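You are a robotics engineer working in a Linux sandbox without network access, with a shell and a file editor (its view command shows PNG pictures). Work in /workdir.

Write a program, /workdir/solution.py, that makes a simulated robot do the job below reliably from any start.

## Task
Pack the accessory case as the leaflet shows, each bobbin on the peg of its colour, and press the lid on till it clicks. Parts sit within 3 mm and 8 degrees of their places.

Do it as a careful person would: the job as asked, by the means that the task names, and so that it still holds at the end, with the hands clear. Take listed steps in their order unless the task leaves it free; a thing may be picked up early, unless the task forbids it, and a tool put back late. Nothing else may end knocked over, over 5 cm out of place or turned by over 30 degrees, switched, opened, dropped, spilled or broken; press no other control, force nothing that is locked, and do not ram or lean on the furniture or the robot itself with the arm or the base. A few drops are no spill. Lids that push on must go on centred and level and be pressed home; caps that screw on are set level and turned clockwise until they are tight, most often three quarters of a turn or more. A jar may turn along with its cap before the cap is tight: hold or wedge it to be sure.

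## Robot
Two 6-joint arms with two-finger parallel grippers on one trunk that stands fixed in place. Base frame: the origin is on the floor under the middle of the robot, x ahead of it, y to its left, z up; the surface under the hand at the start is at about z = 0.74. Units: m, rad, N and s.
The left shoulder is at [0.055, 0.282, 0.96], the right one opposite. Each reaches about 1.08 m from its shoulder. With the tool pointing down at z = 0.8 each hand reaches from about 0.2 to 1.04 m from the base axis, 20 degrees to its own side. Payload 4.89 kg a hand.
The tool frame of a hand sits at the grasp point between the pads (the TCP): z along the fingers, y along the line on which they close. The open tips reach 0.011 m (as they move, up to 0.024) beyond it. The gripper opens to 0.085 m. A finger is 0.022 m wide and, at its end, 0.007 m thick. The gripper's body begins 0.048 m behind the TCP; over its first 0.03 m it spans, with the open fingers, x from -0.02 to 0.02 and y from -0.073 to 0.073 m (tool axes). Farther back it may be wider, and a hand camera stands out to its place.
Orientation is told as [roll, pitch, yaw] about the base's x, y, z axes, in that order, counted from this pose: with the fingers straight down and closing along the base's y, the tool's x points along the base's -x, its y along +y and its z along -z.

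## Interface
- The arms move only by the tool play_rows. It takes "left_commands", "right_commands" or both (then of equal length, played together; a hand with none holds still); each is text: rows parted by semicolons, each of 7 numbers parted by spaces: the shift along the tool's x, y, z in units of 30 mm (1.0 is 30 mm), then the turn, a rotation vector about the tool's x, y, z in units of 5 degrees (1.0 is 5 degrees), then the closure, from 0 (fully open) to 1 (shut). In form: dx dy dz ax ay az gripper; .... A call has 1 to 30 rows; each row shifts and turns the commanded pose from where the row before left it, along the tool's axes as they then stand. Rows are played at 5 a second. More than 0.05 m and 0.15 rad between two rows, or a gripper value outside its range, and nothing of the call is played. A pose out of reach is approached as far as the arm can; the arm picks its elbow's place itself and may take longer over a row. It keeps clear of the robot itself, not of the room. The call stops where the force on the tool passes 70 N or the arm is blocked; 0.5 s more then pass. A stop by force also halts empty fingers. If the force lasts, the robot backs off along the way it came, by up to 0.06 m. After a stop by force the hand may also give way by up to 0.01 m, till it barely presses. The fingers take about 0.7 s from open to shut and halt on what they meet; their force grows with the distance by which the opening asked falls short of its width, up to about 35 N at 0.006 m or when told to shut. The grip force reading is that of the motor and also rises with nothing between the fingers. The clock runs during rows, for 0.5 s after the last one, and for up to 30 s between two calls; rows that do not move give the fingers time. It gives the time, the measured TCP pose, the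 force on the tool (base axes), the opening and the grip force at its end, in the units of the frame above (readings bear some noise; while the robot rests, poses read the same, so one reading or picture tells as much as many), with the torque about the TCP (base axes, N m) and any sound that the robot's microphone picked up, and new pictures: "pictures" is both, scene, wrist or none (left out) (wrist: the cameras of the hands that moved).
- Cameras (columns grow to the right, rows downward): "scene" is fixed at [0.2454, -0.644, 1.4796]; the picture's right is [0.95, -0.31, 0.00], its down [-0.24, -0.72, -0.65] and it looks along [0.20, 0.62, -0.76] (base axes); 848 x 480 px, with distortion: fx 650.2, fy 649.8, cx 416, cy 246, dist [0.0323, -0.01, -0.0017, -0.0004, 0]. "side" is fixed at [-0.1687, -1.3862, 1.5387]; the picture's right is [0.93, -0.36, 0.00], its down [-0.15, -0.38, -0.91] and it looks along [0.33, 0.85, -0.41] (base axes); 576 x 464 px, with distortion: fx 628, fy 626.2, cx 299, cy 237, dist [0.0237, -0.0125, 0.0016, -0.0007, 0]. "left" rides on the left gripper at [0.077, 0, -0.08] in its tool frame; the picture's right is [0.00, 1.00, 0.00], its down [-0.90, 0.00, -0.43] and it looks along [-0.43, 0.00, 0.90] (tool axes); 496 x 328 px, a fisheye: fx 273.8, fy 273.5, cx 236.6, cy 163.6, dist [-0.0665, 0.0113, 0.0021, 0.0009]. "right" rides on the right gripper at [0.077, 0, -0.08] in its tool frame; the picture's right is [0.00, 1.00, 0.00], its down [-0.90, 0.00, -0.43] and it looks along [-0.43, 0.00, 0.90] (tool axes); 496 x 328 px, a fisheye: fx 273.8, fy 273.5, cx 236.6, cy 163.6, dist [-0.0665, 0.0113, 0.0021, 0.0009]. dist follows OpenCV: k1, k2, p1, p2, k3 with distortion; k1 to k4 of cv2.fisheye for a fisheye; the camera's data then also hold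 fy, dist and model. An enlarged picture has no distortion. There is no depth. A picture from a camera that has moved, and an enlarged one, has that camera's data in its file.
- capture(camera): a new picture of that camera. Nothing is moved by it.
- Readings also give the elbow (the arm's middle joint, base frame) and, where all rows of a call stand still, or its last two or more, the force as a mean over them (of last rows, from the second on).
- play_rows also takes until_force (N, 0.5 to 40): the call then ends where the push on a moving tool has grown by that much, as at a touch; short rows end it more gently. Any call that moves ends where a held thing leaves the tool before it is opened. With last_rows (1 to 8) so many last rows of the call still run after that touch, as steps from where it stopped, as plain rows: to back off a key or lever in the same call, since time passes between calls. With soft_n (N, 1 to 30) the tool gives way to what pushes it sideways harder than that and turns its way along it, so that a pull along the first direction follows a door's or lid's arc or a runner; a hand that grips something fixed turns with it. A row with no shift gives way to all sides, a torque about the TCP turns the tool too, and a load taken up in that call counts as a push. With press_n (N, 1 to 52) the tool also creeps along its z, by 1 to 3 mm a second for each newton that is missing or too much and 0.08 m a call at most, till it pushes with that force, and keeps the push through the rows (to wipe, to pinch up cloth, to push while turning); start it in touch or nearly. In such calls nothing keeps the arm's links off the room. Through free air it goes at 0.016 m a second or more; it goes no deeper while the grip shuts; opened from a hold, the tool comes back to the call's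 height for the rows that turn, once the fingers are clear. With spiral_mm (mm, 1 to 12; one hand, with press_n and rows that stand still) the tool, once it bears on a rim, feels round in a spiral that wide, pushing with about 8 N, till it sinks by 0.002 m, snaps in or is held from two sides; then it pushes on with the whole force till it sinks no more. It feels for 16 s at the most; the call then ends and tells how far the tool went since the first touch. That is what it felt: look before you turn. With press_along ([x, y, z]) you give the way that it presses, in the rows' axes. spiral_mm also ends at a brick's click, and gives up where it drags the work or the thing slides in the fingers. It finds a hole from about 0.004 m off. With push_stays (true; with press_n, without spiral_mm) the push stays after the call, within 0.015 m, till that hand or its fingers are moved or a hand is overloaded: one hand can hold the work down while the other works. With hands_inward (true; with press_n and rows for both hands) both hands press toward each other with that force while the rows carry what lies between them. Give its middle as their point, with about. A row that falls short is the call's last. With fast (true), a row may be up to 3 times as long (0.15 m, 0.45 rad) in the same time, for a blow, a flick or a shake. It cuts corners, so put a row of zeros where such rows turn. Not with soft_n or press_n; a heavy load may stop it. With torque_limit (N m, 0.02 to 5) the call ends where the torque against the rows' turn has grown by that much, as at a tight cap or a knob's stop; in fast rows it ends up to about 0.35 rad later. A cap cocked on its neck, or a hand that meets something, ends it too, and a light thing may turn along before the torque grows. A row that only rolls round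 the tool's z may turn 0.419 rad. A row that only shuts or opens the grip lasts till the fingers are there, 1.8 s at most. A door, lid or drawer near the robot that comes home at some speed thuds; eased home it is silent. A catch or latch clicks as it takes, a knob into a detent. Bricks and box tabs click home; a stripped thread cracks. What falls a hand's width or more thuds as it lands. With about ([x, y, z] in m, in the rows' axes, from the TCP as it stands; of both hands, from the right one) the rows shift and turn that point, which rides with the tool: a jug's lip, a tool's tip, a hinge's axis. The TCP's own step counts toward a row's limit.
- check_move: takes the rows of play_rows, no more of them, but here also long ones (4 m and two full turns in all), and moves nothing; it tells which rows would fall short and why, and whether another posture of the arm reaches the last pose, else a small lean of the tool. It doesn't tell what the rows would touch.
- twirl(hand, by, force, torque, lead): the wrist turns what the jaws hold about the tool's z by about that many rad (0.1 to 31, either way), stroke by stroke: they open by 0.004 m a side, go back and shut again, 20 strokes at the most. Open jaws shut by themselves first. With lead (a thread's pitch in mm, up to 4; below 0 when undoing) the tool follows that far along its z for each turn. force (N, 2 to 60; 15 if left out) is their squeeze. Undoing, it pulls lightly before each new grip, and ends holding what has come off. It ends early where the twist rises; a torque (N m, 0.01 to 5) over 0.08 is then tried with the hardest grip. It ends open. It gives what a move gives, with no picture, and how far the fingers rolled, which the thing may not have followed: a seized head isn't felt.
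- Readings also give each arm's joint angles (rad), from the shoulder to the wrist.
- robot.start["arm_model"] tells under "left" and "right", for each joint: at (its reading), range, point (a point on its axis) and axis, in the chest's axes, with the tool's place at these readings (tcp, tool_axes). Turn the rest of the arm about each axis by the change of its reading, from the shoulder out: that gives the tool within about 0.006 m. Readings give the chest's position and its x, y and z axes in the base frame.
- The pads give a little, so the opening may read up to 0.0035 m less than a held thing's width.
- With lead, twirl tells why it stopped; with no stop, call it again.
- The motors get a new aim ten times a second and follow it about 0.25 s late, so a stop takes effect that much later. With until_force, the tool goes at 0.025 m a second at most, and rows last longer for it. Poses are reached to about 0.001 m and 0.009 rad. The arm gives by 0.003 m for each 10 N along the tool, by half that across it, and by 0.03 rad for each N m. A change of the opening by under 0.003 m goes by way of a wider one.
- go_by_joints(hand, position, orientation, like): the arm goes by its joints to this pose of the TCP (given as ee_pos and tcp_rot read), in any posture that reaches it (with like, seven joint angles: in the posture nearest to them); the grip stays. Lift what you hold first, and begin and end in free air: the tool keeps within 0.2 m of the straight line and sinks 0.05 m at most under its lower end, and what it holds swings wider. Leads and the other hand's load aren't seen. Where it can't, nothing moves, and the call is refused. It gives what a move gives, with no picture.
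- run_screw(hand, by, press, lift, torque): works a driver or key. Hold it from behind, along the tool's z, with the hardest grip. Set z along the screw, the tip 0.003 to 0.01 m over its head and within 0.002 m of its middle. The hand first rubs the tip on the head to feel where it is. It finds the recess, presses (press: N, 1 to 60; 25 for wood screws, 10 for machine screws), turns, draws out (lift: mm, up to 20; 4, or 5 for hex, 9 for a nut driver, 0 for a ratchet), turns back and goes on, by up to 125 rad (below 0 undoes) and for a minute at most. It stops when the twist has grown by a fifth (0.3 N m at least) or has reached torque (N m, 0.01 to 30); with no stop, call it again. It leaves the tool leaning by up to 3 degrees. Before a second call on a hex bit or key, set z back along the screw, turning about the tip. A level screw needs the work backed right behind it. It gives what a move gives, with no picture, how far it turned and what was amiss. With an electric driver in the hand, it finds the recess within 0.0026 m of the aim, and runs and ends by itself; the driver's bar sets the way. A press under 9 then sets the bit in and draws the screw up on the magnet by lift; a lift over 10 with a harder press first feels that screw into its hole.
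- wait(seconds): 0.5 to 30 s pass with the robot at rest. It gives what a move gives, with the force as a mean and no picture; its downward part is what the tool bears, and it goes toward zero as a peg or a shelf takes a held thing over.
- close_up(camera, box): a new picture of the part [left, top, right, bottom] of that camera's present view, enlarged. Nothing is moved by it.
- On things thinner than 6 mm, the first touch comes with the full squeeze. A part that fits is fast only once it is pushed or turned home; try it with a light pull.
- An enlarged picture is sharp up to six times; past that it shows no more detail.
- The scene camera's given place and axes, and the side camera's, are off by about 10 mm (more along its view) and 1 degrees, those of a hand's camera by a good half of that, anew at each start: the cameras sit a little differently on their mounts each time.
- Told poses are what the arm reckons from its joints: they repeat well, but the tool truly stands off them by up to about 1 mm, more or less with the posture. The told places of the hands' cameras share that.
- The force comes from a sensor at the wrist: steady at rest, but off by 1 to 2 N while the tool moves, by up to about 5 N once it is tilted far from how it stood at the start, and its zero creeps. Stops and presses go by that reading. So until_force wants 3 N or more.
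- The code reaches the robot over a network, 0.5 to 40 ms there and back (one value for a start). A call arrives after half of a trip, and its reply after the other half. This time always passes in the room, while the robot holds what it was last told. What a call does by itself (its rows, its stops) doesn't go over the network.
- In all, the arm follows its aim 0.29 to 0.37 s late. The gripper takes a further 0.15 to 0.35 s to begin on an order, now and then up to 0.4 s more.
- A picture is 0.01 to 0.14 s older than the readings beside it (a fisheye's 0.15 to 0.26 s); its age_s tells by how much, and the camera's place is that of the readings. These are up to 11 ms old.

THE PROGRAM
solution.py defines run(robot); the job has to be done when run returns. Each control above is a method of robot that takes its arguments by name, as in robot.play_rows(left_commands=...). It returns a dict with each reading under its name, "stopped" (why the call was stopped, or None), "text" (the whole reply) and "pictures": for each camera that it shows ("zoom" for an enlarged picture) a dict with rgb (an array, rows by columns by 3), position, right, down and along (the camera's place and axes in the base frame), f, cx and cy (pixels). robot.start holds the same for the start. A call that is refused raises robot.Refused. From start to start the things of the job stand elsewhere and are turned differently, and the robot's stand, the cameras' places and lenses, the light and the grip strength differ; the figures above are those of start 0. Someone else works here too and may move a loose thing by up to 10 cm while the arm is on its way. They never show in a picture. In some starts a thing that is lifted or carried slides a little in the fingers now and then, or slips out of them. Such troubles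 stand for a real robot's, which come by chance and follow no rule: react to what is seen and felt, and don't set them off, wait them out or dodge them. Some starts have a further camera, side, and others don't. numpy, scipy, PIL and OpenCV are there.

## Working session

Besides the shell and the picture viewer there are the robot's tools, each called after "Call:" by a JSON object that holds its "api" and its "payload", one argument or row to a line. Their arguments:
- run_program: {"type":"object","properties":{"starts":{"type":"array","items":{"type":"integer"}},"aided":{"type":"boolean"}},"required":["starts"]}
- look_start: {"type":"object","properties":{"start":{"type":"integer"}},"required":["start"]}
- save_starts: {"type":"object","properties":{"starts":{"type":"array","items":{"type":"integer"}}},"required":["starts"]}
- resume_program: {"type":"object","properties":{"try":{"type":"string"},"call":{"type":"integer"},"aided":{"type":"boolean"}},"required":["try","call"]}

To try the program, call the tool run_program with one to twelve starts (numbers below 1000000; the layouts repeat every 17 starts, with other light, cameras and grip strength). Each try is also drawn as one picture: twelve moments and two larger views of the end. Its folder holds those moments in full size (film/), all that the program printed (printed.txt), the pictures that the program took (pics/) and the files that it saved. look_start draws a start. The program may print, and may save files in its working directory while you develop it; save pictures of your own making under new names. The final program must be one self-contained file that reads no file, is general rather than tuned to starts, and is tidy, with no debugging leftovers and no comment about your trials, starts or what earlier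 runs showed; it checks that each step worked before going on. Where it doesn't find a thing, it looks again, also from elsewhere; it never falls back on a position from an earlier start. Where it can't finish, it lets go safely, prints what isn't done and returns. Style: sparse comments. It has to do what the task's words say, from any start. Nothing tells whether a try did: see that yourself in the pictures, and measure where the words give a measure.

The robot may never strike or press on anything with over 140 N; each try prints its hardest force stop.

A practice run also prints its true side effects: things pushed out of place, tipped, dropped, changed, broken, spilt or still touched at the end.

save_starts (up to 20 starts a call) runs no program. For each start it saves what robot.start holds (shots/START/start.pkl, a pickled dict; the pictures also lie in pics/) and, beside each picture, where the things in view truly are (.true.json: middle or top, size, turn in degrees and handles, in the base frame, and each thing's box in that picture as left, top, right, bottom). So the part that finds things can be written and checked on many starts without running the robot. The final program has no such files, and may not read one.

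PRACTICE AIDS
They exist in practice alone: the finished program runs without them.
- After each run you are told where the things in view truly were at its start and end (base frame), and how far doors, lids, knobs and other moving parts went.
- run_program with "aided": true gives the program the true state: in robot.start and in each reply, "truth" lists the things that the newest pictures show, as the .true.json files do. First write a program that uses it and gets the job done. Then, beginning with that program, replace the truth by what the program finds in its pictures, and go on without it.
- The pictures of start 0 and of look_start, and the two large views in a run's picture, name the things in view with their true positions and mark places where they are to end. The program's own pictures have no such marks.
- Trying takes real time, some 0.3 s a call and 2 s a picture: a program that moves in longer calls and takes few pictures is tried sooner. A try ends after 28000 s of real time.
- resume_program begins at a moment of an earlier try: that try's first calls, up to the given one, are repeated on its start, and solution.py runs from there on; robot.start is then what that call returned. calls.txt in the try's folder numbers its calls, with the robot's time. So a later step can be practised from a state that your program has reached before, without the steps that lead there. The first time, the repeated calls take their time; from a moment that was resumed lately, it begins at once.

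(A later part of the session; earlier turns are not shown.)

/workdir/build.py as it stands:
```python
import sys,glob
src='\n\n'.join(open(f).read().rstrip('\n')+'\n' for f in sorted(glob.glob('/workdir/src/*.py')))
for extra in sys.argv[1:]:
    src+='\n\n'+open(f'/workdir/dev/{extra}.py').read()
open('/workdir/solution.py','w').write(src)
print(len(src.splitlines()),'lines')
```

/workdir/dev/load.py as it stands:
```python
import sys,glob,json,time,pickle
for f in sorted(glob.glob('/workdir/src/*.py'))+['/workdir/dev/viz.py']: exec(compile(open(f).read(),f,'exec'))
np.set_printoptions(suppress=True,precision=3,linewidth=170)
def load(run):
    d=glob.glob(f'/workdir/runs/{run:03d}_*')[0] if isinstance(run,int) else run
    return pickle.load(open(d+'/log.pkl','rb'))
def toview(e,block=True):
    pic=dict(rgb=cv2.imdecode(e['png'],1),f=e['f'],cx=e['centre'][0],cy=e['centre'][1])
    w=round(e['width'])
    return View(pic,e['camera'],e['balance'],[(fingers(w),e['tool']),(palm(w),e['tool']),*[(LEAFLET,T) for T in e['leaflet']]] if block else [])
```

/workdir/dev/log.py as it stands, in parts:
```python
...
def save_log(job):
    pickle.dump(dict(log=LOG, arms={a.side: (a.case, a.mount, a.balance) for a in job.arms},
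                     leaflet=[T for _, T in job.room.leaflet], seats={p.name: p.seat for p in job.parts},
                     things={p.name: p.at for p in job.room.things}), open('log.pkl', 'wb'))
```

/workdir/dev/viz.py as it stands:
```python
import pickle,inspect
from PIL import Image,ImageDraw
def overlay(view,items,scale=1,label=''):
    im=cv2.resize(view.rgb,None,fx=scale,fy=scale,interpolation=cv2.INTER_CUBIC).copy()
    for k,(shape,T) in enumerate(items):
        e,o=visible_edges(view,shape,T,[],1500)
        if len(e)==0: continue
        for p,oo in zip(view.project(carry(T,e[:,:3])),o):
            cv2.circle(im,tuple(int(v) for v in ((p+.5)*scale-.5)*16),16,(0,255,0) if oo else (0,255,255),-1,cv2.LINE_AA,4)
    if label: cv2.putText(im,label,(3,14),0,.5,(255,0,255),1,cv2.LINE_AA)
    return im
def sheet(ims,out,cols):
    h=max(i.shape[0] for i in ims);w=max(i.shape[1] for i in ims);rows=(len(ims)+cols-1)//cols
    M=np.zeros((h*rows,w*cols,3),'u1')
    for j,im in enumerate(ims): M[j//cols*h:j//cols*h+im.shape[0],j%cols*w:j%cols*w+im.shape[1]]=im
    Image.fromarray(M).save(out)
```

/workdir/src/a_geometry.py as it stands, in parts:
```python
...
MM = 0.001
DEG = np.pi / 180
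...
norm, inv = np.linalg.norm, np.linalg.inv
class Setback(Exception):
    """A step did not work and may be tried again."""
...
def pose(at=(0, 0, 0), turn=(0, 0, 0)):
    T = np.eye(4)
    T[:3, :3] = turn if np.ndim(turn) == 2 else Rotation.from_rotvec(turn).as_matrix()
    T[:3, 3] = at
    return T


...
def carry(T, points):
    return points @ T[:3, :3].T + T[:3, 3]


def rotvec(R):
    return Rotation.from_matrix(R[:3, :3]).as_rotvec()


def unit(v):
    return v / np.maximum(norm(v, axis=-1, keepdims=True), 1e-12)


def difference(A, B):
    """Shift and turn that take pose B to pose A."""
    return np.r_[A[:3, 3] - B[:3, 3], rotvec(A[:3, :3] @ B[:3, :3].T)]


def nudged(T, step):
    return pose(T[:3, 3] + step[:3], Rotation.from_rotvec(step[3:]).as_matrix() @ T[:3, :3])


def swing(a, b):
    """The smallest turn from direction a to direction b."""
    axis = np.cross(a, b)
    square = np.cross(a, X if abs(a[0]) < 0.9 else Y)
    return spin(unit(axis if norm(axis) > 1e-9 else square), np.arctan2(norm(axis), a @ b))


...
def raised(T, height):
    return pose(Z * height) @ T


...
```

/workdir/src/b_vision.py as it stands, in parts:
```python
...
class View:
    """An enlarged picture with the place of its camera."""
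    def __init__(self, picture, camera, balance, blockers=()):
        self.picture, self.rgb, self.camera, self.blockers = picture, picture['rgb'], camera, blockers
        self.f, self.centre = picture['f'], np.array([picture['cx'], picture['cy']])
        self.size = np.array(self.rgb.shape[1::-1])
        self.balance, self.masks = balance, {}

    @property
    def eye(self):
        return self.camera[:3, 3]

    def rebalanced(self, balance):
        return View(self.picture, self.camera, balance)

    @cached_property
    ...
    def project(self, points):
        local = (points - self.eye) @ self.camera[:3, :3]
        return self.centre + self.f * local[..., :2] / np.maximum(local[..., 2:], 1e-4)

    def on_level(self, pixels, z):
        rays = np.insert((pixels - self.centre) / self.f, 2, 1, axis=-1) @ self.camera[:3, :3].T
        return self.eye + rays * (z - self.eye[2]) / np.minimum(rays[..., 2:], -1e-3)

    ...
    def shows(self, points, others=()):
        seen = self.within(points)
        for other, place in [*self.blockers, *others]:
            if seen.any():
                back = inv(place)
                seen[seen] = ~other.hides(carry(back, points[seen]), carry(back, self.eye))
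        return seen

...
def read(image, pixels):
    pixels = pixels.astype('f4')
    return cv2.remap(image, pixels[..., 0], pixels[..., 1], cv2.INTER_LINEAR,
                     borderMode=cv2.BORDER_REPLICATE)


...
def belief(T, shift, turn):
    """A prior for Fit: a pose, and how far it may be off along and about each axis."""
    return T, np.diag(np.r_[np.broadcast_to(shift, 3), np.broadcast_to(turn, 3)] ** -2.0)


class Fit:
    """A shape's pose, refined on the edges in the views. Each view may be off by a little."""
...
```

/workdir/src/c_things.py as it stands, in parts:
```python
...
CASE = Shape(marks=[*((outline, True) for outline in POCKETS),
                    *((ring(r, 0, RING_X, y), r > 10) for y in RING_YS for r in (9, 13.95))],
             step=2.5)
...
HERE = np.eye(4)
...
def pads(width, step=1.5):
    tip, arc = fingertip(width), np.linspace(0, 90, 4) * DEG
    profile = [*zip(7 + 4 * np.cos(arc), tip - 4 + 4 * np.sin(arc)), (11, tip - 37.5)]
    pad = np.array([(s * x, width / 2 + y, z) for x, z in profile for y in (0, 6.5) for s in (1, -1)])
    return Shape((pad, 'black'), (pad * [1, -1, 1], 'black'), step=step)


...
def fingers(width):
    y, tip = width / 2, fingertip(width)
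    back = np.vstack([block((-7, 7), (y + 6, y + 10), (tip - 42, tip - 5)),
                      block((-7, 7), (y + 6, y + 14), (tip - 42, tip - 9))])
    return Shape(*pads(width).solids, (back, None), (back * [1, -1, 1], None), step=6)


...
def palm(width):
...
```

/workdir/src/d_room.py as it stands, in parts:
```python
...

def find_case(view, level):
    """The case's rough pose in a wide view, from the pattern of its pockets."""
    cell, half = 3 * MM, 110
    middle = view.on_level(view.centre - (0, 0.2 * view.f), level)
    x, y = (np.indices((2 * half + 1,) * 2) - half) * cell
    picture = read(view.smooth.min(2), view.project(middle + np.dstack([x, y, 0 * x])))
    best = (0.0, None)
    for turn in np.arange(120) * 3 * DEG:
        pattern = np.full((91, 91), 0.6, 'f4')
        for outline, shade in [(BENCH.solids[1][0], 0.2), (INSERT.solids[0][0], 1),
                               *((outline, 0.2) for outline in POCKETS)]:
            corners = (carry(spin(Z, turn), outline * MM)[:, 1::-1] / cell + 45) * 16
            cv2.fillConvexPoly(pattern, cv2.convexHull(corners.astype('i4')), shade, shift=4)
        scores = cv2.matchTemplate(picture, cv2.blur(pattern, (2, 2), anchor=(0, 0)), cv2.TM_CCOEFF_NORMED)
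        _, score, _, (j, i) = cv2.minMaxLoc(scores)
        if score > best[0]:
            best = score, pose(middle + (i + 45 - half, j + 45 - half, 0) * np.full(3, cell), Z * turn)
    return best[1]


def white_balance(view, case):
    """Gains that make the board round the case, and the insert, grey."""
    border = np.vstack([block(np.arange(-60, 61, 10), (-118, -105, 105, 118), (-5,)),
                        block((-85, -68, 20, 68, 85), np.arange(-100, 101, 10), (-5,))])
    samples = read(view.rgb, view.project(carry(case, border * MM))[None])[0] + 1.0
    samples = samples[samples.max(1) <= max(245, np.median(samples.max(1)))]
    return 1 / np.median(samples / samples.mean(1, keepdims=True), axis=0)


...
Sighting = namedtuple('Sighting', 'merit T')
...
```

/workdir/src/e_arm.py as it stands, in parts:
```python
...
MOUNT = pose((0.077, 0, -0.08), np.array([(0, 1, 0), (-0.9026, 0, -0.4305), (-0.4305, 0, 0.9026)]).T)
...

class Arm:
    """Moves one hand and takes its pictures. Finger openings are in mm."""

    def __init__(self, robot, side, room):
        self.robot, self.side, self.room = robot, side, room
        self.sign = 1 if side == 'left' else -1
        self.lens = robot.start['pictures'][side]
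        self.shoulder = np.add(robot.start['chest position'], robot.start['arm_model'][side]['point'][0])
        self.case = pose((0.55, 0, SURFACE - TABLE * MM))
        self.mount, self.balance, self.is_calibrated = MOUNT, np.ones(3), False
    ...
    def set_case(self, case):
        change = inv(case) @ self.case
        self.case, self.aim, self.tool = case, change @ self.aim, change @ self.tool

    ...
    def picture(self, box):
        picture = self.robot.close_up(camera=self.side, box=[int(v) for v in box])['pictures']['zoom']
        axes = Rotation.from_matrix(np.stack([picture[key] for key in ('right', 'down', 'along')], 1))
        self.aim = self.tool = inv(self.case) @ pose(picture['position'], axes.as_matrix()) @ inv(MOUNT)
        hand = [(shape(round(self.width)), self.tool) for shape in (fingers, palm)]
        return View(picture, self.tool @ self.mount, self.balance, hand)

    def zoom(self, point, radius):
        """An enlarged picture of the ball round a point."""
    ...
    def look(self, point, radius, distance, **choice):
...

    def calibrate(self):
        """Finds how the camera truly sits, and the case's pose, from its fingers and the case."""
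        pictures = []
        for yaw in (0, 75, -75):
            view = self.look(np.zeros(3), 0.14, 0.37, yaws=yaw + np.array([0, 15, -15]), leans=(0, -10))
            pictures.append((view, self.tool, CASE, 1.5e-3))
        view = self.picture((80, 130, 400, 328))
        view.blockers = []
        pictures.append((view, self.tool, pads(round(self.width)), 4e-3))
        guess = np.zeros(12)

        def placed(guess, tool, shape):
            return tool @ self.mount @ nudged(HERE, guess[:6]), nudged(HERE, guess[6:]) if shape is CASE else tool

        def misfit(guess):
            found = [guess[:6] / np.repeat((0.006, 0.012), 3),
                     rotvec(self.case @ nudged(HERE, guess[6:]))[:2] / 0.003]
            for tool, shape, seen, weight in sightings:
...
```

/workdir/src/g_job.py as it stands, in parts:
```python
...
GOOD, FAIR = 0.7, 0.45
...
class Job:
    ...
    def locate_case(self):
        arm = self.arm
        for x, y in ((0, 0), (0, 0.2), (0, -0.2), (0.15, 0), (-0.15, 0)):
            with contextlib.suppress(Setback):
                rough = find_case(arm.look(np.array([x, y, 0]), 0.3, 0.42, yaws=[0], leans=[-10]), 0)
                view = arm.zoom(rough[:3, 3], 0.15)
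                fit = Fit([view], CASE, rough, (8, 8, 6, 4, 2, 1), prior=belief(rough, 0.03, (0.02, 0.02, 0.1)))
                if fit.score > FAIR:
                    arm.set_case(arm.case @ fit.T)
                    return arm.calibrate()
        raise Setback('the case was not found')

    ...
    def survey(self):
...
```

View /workdir/view/a.png

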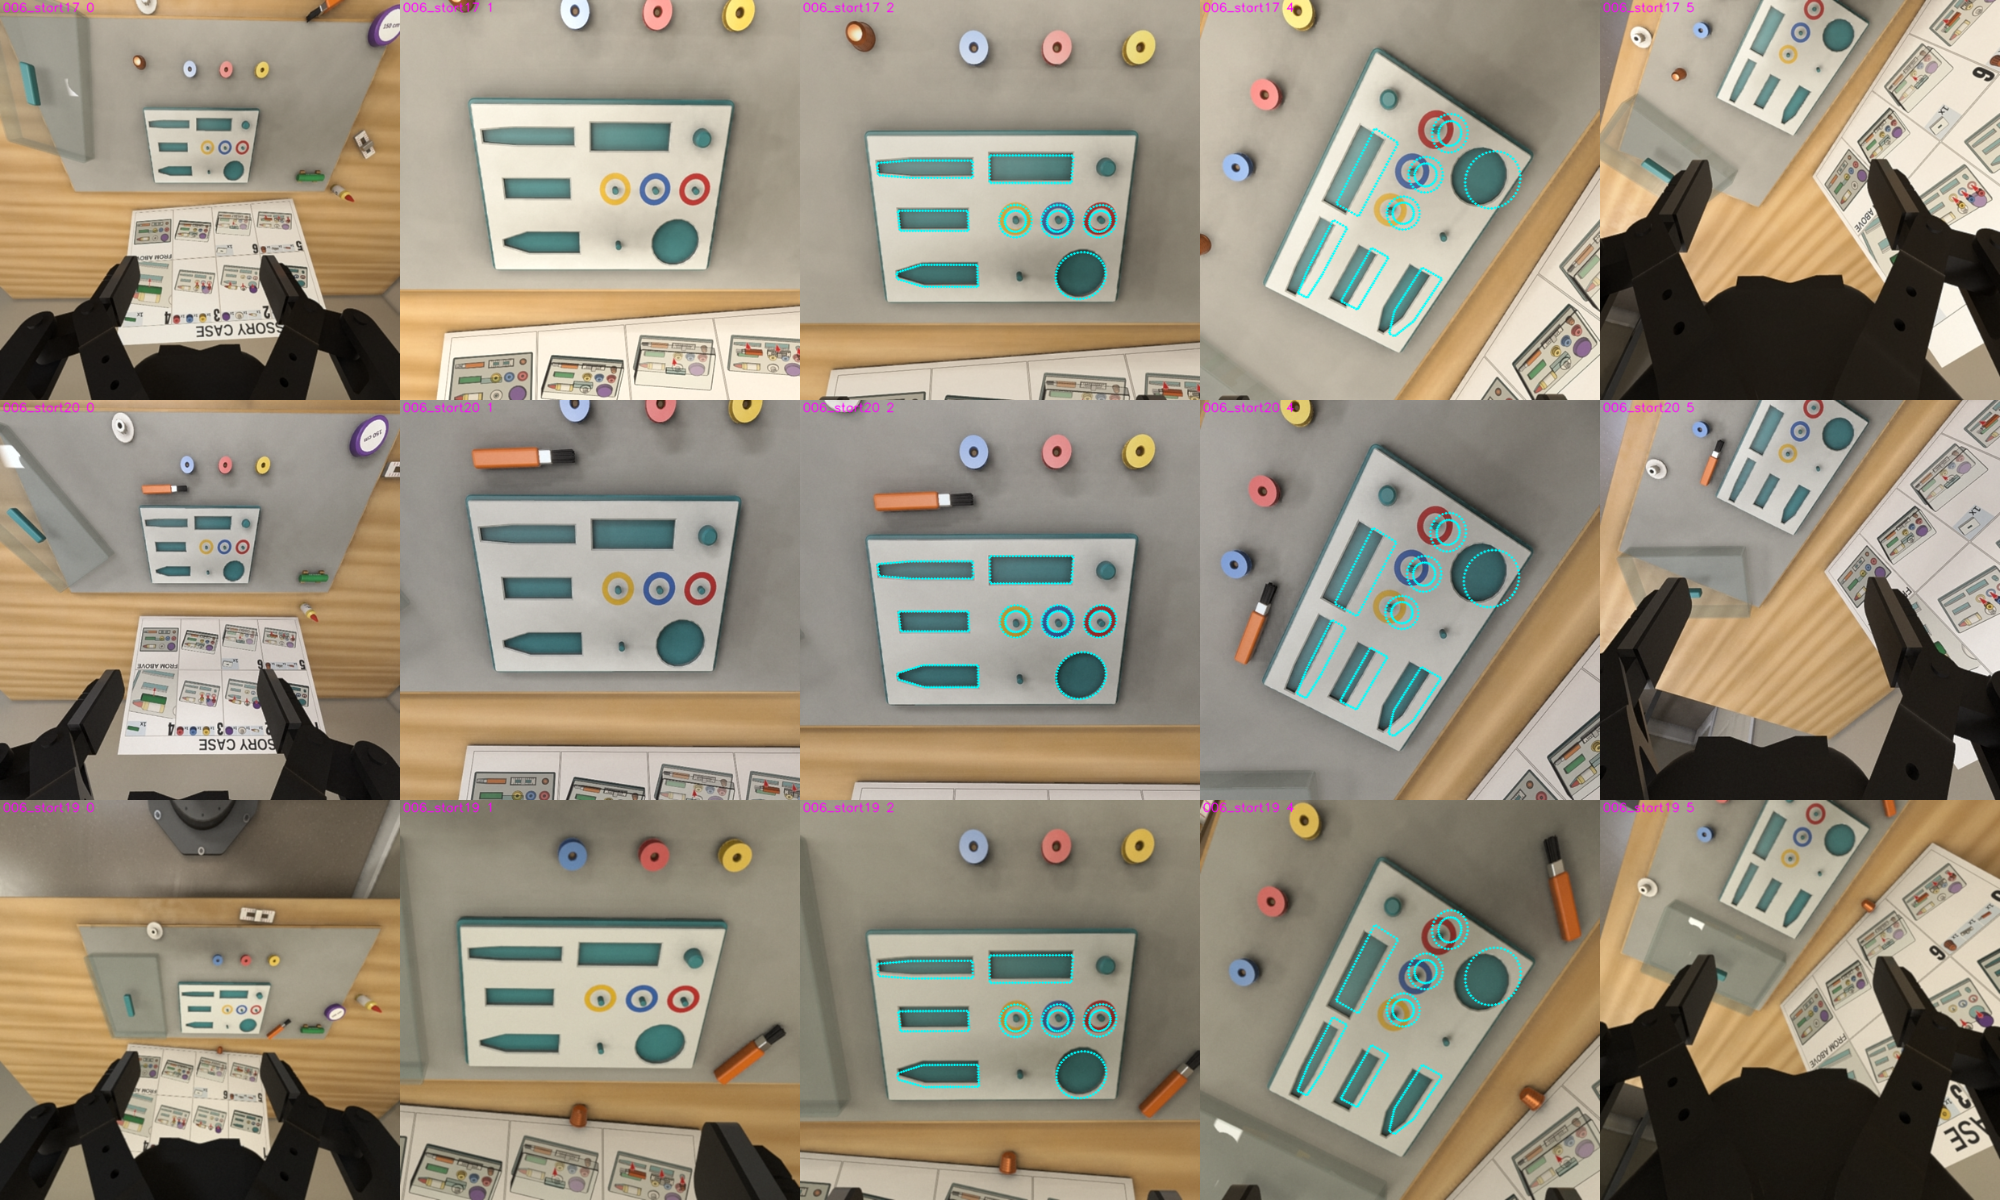

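```bash
cd /workdir && python - <<'E'
p='/workdir/src/e_arm.py';s=open(p).read()
i=s.index("    def calibrate(self):")
s=s[:i]+'''    def calibrate(self):
        """Finds how the camera truly sits and where the case is; gives the views of the case."""
        shots = [(self.look(np.zeros(3), 0.14, 0.37, yaws=yaw + np.array([0, 15, -15]), leans=(0, -10)),
                  self.tool) for yaw in (0, 75, -75)]
        self.mount, case = hand_eye(shots, self.picture((80, 130, 400, 328)), round(self.width), self.case)
        self.set_case(self.case @ case)
        views = [View(view.picture, inv(case) @ tool @ self.mount, self.balance) for view, tool in shots]
        self.balance, self.is_calibrated = white_balance(views[0]), True
        return [View(view.picture, view.camera, self.balance) for view in views]
'''
s=s.replace('''class Arm:
''','''def hand_eye(shots, hand_view, width, frame):
    """The camera's mount and the case's pose, from (view of the case, tool pose) and a view of the fingers."""
    sightings = []

    def note(fit, tool, turn_error):
        if fit.score < 0.4:
            raise Setback('the camera could not be calibrated')
        errors = inv(fit.information + np.eye(6)) + np.diag(np.repeat((3e-4, turn_error), 3) ** 2)
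        sightings.append((tool, inv(fit.views[0].camera) @ fit.T, inv(np.linalg.cholesky(errors))))

    def misfit(guess):
        mount, case = nudged(MOUNT, guess[:6]), nudged(HERE, guess[6:])
        terms = [weight @ difference(tool @ mount @ seen, HERE if tool is HERE else case)
                 for tool, seen, weight in sightings]
        return np.concatenate([*terms, guess[:6] / np.repeat((0.01, 0.015), 3), rotvec(frame @ case)[:2] / 0.002])

    for view, tool in shots:
        note(find_case(view), tool, 2e-3)
    guess = least_squares(misfit, np.zeros(12), x_scale=1e-3).x
    view = View(hand_view.picture, nudged(MOUNT, guess[:6]), hand_view.balance)
    fits = [Fit([view], pads(width), T, (4, 3, 2, 1, 1, 0.5), most=400, prior=belief(T, (0.003, 0.003, 0.01), 0.02))
            for T in (raised(HERE, dz * MM) for dz in range(-25, 26, 5))]
    note(max(fits, key=lambda fit: fit.score), HERE, 4e-3)
    guess = least_squares(misfit, guess, x_scale=1e-3).x
    return nudged(MOUNT, guess[:6]), nudged(HERE, guess[6:])


class Arm:
''')
open(p,'w').write(s)
p='/workdir/src/b_vision.py';s=open(p).read()
s=s.replace("""        self.balance, self.masks = balance, {}

    @property
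    def eye(self):
        return self.camera[:3, 3]

    def rebalanced(self, balance):
        return View(self.picture, self.camera, balance)
""","""        self.eye, self.balance, self.masks = camera[:3, 3], balance, {}
""")
open(p,'w').write(s)
p='/workdir/src/d_room.py';s=open(p).read()
s=s.replace('''def find_case(view, level):
    """The case's rough pose in a wide view, from the pattern of its pockets."""
    cell, half = 3 * MM, 110
    middle = view.on_level(view.centre - (0, 0.2 * view.f), level)
''','''def find_case(view):
    """Finds the pattern of the case's pockets in the view and fits the case to it."""
    cell, half = 3 * MM, 110
    middle = view.on_level(view.size / 2, 0)
''').replace("""    return best[1]


def white_balance(view, case):""","""    return Fit([view], CASE, best[1], (6, 6, 4, 3, 2, 1, 1, 0.5), most=500, prior=belief(best[1], 0.03, 0.1))


def white_balance(view):""").replace("view.project(carry(case, border * MM))","view.project(border * MM)")
open(p,'w').write(s)
p='/workdir/src/g_job.py';s=open(p).read()
s=s.replace("""                rough = find_case(arm.look(np.array([x, y, 0]), 0.3, 0.42, yaws=[0], leans=[-10]), 0)
                view = arm.zoom(rough[:3, 3], 0.15)
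                fit = Fit([view], CASE, rough, (8, 8, 6, 4, 2, 1), prior=belief(rough, 0.03, (0.02, 0.02, 0.1)))
                if fit.score > FAIR:
                    arm.set_case(arm.case @ fit.T)
""","""                fit = find_case(arm.look(np.array([x, y, 0]), 0.3, 0.42, yaws=[0], leans=[-10]))
                if fit.score > FAIR:
                    arm.set_case(arm.case @ swing(fit.T[:3, 2], Z) @ pose(fit.T[:3, 3], fit.T[:3, :3]))
""")
s=s.replace("arm.set_case(arm.case @ swing(fit.T[:3, 2], Z) @ pose(fit.T[:3, 3], fit.T[:3, :3]))","arm.set_case(arm.case @ nudged(fit.T, np.r_[0, 0, 0, rotvec(swing(fit.T[:3, 2], Z))]))")
open(p,'w').write(s)
E
cat >> dev/load.py <<'E'
def truth(start):
    out={}
    for f in glob.glob(f'/workdir/shots/{start%17}/pics/*.true.json'):
        for t in json.load(open(f))['things']:
            n=t['name']
            if 'bobbin' in n: n='bobbin %.2f'%t['centre'][1]
            out[n]=t
    return out
def startof(r): return int(r.split('start')[-1])
E
cat > dev/t_cal.py <<'E'
exec(open('/workdir/dev/load.py').read())
for r in sorted(glob.glob('runs/00[5-9]_*')):
    D=load(r);L=D['log'];c=np.array(truth(startof(r))['accessory case']['centre'])+[0,0,.001]
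    k=[i for i,e in enumerate(L) if e['by'][0]=='calibrate'][0]
    f0=find_case(toview(L[0]))
    t=time.time()
    try:
        m,case=hand_eye([(toview(e),e['tool']) for e in L[k-3:k]],toview(L[k]),85,L[k]['case'])
    except Setback as e: print(r,e);continue
    C=L[k]['case']@case
    v=toview(L[k],False);v=View(v.picture,m,v.balance)
    print(r,'wide %.2f'%f0.score,((L[0]['case']@f0.T)[:3,3]-c)*1e3,'case',(C[:3,3]-c)*1e3,rotvec(C)*1e3,'mount',difference(m,MOUNT)*1e3,'%.2f'%Fit([v],pads(85),HERE,()).score,round(time.time()-t,1))
E
python dev/t_cal.py
```

```text
runs/005_start0 wide 1.00 [ 1.341 -0.559 -7.647] case [-0.367 -0.124  0.506] [-0.531  0.575 -3.169] mount [ 0.656 -2.35  -9.081 -6.114 -1.064 -5.814] 0.73 0.6
runs/006_start17 wide 1.00 [ 8.899 -7.538 -8.652] case [-0.175 -0.972  0.767] [-0.279  0.587  0.393] mount [  6.197   0.368 -11.671 -14.567   3.978  -3.13 ] 0.73 0.6
runs/006_start18 wide 1.00 [-7.641  3.203  5.93 ] case [0.197 1.185 0.154] [-0.299  0.406  1.62 ] mount [-6.168 -0.583  6.345  2.493 -0.999  3.909] 0.78 0.6
runs/006_start19 wide 0.96 [ 12.131   3.264 -10.469] case [ 1.137  0.956 -2.21 ] [-0.189  0.567 -1.427] mount [  3.651   0.051 -13.091   9.103  12.68   -3.736] 0.70 0.6
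runs/006_start20 wide 1.00 [  6.991 -10.276   4.498] case [ 0.671 -0.366  0.223] [ 0.174  0.64  -1.715] mount [ 5.69   7.302  2.55  -6.365  3.633  0.054] 0.80 0.7
runs/006_start21 wide 1.00 [ 3.356  2.266 -8.959] case [-0.622  0.659 -0.431] [ 0.191  0.509 -3.052] mount [ 5.613 -1.933 -8.472 -0.074 -6.452 -1.791] 0.70 0.6
runs/006_start22 wide 0.96 [3.363 8.349 0.897] case [1.035 0.082 0.836] [ 0.066  0.251 -0.438] mount [-1.21  -3.029 -1.288 10.516  8.158  4.234] 0.80 0.6
```

```bash
cd /workdir && cat >> dev/t_cal.py <<'E'
    globals().setdefault('ims',[]).append(overlay(v,[(pads(85),HERE)],3)[380:900,200:1300])
sheet(ims[2:6],'view/a.png',2)
E
python dev/t_cal.py >/dev/null
```

```text
(no output)
```

View /workdir/view/a.png

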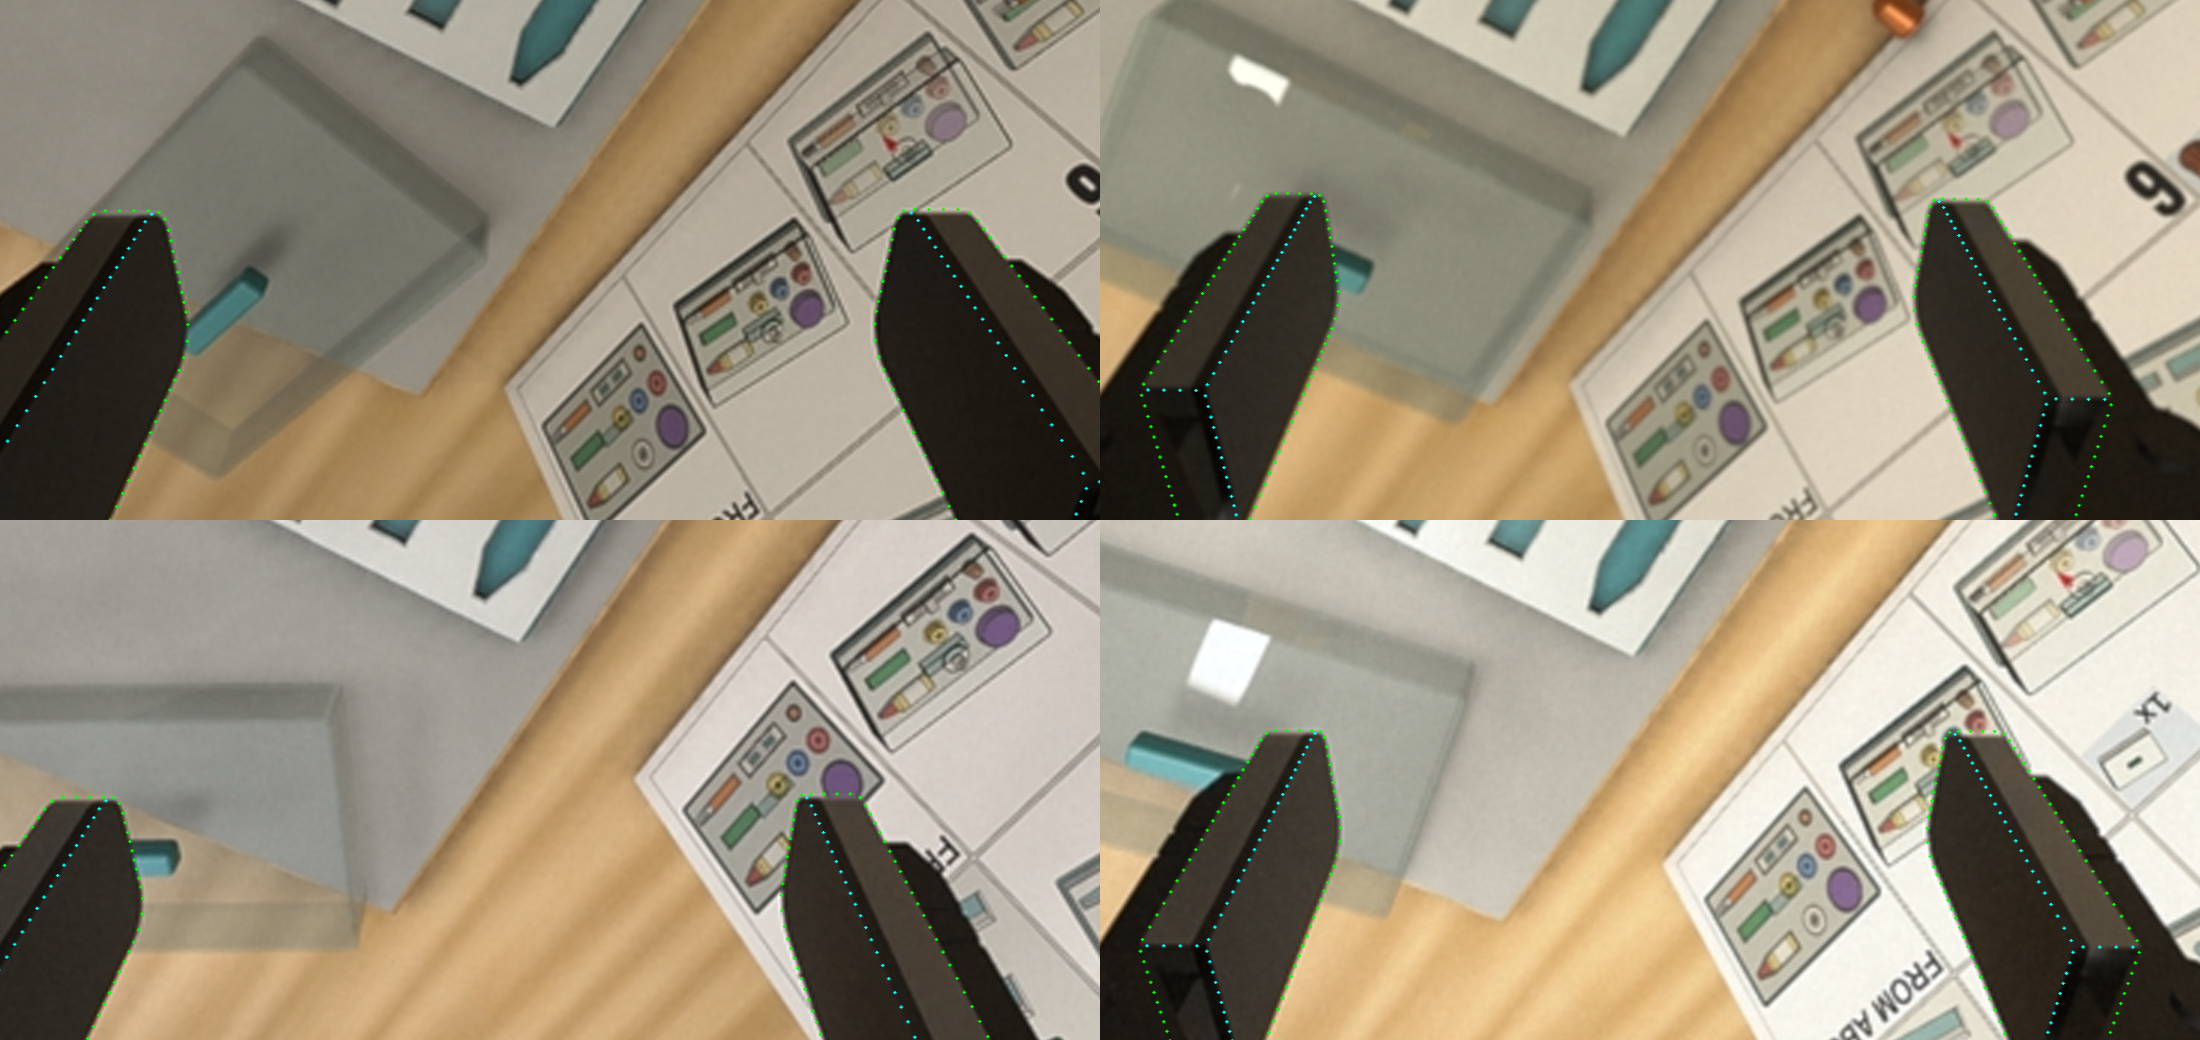

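```bash
cd /workdir && cat > dev/t_cal2.py <<'E'
exec(open('/workdir/dev/load.py').read())
for r in sorted(glob.glob('runs/00[5-9]_*')):
    D=load(r);L=D['log'];c=np.array(truth(startof(r))['accessory case']['centre'])+[0,0,.001]
    k=[i for i,e in enumerate(L) if e['by'][0]=='calibrate'][0]
    m,case=hand_eye([(toview(e),e['tool']) for e in L[k-3:k]],toview(L[k]),85,L[k]['case'])
    C=L[k]['case']@case
    print(r,(C[:3,3]-c)*1e3)
    for i,e in enumerate(L[:14]):
        v=toview(e);tool=inv(C)@e['case']@e['tool'];v=View(v.picture,tool@m,v.balance,[(fingers(85),tool),(palm(85),tool)])
        n=v.shows(CASE.edges[:,:3]).mean()
        if n<.6: continue
        f=Fit([v],CASE,HERE,(3,2,1,1,.5),most=700,prior=belief(HERE,.01,.002))
        print('   ',i,'%.3f %.2f'%(norm(v.eye),n),difference(f.T,HERE)*1e3,'along %.2f'%(difference(f.T,HERE)[:3]@unit(v.eye)*1e3))
E
python dev/t_cal2.py
```

```text
runs/005_start0 [-0.367 -0.124  0.506]
    0 0.404 1.00 [-0.024 -0.18   0.149 -0.17   0.062  0.469] along 0.15
    1 0.404 1.00 [ 0.12   0.082  0.204 -0.109  0.109  0.03 ] along 0.17
    2 0.370 1.00 [ 0.155 -0.035  0.127 -0.14   0.159  0.175] along 0.09
    3 0.370 1.00 [-0.094  0.02  -0.142 -0.26   0.15  -0.126] along -0.13
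    4 0.370 1.00 [-0.066  0.032 -0.051  0.055  0.122 -0.048] along -0.04
    5 0.370 0.98 [-0.237  0.125  0.492 -0.097  0.078 -0.092] along 0.53
    6 0.398 1.00 [-0.091  0.393  0.285 -0.136  0.085  0.329] along 0.38
    7 0.391 0.81 [ 0.313 -0.594  0.042 -0.01   0.076  0.293] along -0.01
    8 0.318 0.80 [ 0.098  0.105 -0.134  0.207 -0.003  0.215] along -0.16
    9 0.329 0.82 [-0.088  0.246 -0.235  0.002 -0.093 -0.038] along -0.13
    12 0.362 0.63 [-0.302 -0.32  -0.165 -0.107  0.047  0.31 ] along -0.11
runs/006_start17 [-0.175 -0.972  0.767]
    0 0.406 1.00 [-0.41  -0.341 -0.224 -0.151  0.09   0.094] along -0.11
    1 0.406 1.00 [-0.165  0.072 -0.296 -0.139  0.195  0.153] along -0.25
    2 0.371 1.00 [ 0.071 -0.161 -0.171 -0.1    0.165  0.057] along -0.18
    3 0.374 1.00 [-0.078  0.068  0.19  -0.263  0.112  0.024] along 0.18
    4 0.371 1.00 [ 0.023  0.053 -0.096  0.109  0.117 -0.115] along -0.08
    5 0.371 0.97 [-0.141  0.139  0.332 -0.094  0.093  0.08 ] along 0.37
    6 0.462 1.00 [ 0.156 -0.508 -1.109 -0.093  0.059  0.052] along -1.19
    7 0.462 1.00 [ 0.244 -0.026 -1.123  0.122 -0.009 -0.017] along -1.03
    8 0.373 1.00 [-0.127  0.185 -0.392 -0.036  0.201  0.119] along -0.35
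    9 0.376 1.00 [-0.159  0.2   -0.128 -0.232  0.133 -0.06 ] along -0.15
    10 0.372 1.00 [ 0.034 -0.009 -0.149  0.06   0.124 -0.004] along -0.15
    11 0.372 0.96 [-0.182  0.041  0.192 -0.089  0.102  0.05 ] along 0.21
    12 0.469 1.00 [ 0.011  0.675 -1.52  -0.022  0.061  0.113] along -1.55
    13 0.469 1.00 [-0.105  0.34  -0.418 -0.036  0.15   0.12 ] along -0.45
runs/006_start18 [0.197 1.185 0.154]
    0 0.425 1.00 [ 0.392  0.155 -0.233 -0.111  0.085  0.109] along -0.40
    1 0.425 1.00 [0.316 0.476 0.047 0.098 0.12  0.14 ] along -0.16
    2 0.369 1.00 [-0.05   0.001  0.075 -0.061  0.167  0.065] along 0.08
    3 0.368 1.00 [ 0.019  0.063 -0.2   -0.193  0.083 -0.12 ] along -0.21
    4 0.368 1.00 [ 0.023 -0.027  0.088  0.052  0.09   0.128] along 0.08
    5 0.368 0.97 [-0.137  0.034  0.527 -0.109  0.064  0.168] along 0.54
    6 0.398 1.00 [-0.166 -0.142  0.271 -0.121  0.061  0.173] along 0.25
    7 0.391 0.81 [-0.264  0.269 -0.353  0.133  0.113  0.084] along -0.18
    8 0.319 0.78 [ 0.015 -0.059  0.194  0.244  0.032  0.128] along 0.20
    9 0.328 0.83 [ 0.162 -0.326 -0.395  0.017 -0.086  0.192] along -0.49
    12 0.399 0.87 [ 0.397  0.016 -0.68  -0.024  0.029  0.018] along -0.74
runs/006_start19 [ 1.137  0.956 -2.21 ]
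    0 0.470 1.00 [ 1.023 -0.631 -1.125 -0.128  0.124  0.228] along -1.41
    1 0.470 1.00 [ 0.788 -0.353 -0.516 -0.11   0.235  0.462] along -0.81
    2 0.373 1.00 [ 0.152 -0.106 -0.107 -0.041  0.121  0.179] along -0.14
    3 0.373 1.00 [-0.12   0.047  0.158 -0.434  0.08   0.21 ] along 0.16
    4 0.374 1.00 [-0.022  0.02  -0.149  0.24   0.132 -0.211] along -0.14
    5 0.374 1.00 [-0.238  0.171  0.014 -0.049  0.087 -0.107] along 0.07
    6 0.399 1.00 [ 0.626 -0.668  0.646 -0.103  0.123  0.193] along 0.37
    7 0.391 0.78 [ 0.57  -0.348 -0.669  0.168  0.15   0.335] along -0.77
    8 0.321 0.80 [ 0.089 -0.179  0.508  0.359 -0.004  0.311] along 0.54
    9 0.327 0.82 [ 0.195 -0.198 -0.304  0.018  0.011  0.215] along -0.36
    12 0.397 0.81 [ 0.578 -0.416 -0.903 -0.134  0.106  0.226] along -1.15
runs/006_start20 [ 0.671 -0.366  0.223]
    0 0.392 1.00 [-0.085 -0.136 -0.418 -0.193  0.117  0.506] along -0.39
    1 0.392 1.00 [ 0.055  0.177 -0.245 -0.105  0.121  0.246] along -0.25
    2 0.371 1.00 [ 0.046 -0.049 -0.02  -0.013  0.197  0.019] along -0.03
    3 0.374 1.00 [-0.044  0.005  0.14  -0.083  0.161  0.114] along 0.14
    4 0.370 1.00 [-0.004 -0.008 -0.185  0.131  0.119 -0.113] along -0.18
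    5 0.370 0.96 [-0.155  0.023  0.012 -0.063  0.11  -0.175] along 0.03
    6 0.464 1.00 [ 0.098 -1.057 -0.96  -0.093  0.071  0.004] along -1.28
    7 0.464 1.00 [ 0.044 -0.524 -0.671  0.135 -0.155  0.122] along -0.79
    8 0.372 1.00 [ 0.202 -0.135 -0.068 -0.034  0.126  0.254] along -0.11
    9 0.375 1.00 [-0.17  -0.159  0.011 -0.043  0.141  0.118] along 0.07
    10 0.371 1.00 [-0.102 -0.157 -0.11   0.097  0.145 -0.15 ] along -0.13
    11 0.371 0.96 [-0.249 -0.116 -0.003 -0.076  0.111 -0.121] along -0.00
    12 0.468 1.00 [ 0.035 -0.43   0.23  -0.118 -0.01   0.243] along 0.36
    13 0.468 1.00 [-0.072 -0.449  0.679  0.022  0.081  0.403] along 0.78
runs/006_start21 [-0.622  0.659 -0.431]
    0 0.429 1.00 [-0.137 -0.246 -0.711 -0.122  0.125  0.207] along -0.65
    1 0.429 1.00 [-0.004  0.197 -0.659  0.139  0.05  -0.007] along -0.56
    2 0.370 1.00 [ 0.11   0.071 -0.065 -0.031  0.147  0.124] along -0.09
    3 0.371 1.00 [-0.048 -0.106  0.341 -0.217  0.138  0.028] along 0.36
    4 0.370 1.00 [-0.046 -0.077 -0.346  0.179  0.095 -0.146] along -0.35
    5 0.370 0.99 [-0.226 -0.002 -0.006 -0.071  0.096 -0.136] along 0.02
    6 0.398 1.00 [-0.092  0.693 -0.127 -0.087  0.083  0.476] along 0.06
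    7 0.391 0.81 [ 0.59  -0.298 -0.141  0.277  0.119  0.055] along -0.39
    8 0.318 0.78 [ 0.463 -0.276  0.296  0.26   0.052  0.116] along 0.35
    9 0.329 0.83 [-0.192  0.166 -0.491  0.109 -0.069  0.096] along -0.39
    12 0.400 0.81 [ 0.316 -0.405 -0.902  0.063  0.012 -0.014] along -0.99
runs/006_start22 [1.035 0.082 0.836]
    0 0.484 1.00 [ 0.24  -0.241 -0.853 -0.106  0.067  0.103] along -0.84
    1 0.484 1.00 [ 0.172  0.088 -0.776 -0.009 -0.008  0.358] along -0.71
    2 0.370 1.00 [-0.048  0.226 -0.186 -0.07   0.074  0.008] along -0.17
    3 0.369 1.00 [ 0.072 -0.105  0.236 -0.184  0.037  0.037] along 0.24
    4 0.372 1.00 [ 0.002 -0.179 -0.114  0.147  0.057  0.038] along -0.15
    5 0.372 1.00 [-0.145 -0.104  0.208 -0.102  0.072  0.188] along 0.20
    6 0.398 1.00 [-0.096 -0.421  0.347 -0.139  0.049  0.215] along 0.24
    7 0.390 0.82 [-0.19  -0.154  0.034  0.014 -0.007  0.25 ] along 0.17
    8 0.293 0.73 [-0.102 -0.108  0.168  0.167  0.112 -0.009] along 0.21
    9 0.328 0.83 [ 0.217 -0.162 -0.474  0.051 -0.103  0.311] along -0.51
    12 0.399 0.81 [ 0.328  0.068 -0.63  -0.007 -0.038  0.117] along -0.65
```

```bash
cd /workdir && cat > dev/survey_only.py <<'E'
def run(robot):
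    job = Job(robot)
    job.find = lambda part: None
    globals()['sight'] = lambda *a, **k: Sighting(0, None)
    try:
        job.survey()
        arm = job.arm
        print('t', arm.reply['t'], 'case', arm.case[:3, 3] * 1e3, rotvec(arm.case) * 1e3, 'mount', difference(arm.mount, MOUNT) * 1e3)
        L = arm.case @ job.room.leaflet[0][1]
        print('leaflet', carry(L, np.array([.095, 0, 0])) * 1e3, rotvec(L)[2] / DEG - 90)
        for d in (0.24, 0.17):
            v = arm.look(np.zeros(3), 0.12, d, yaws=[0], leans=[0])
            f = Fit([v], CASE, HERE, (3, 2, 1, 1, .5), most=700, prior=belief(HERE, .01, .002))
            print(d, difference(f.T, HERE) * 1e3)
    except Exception:
        print(traceback.format_exc())
    save_log(job)
E
python build.py log survey_only
```

```text
1299 lines
```

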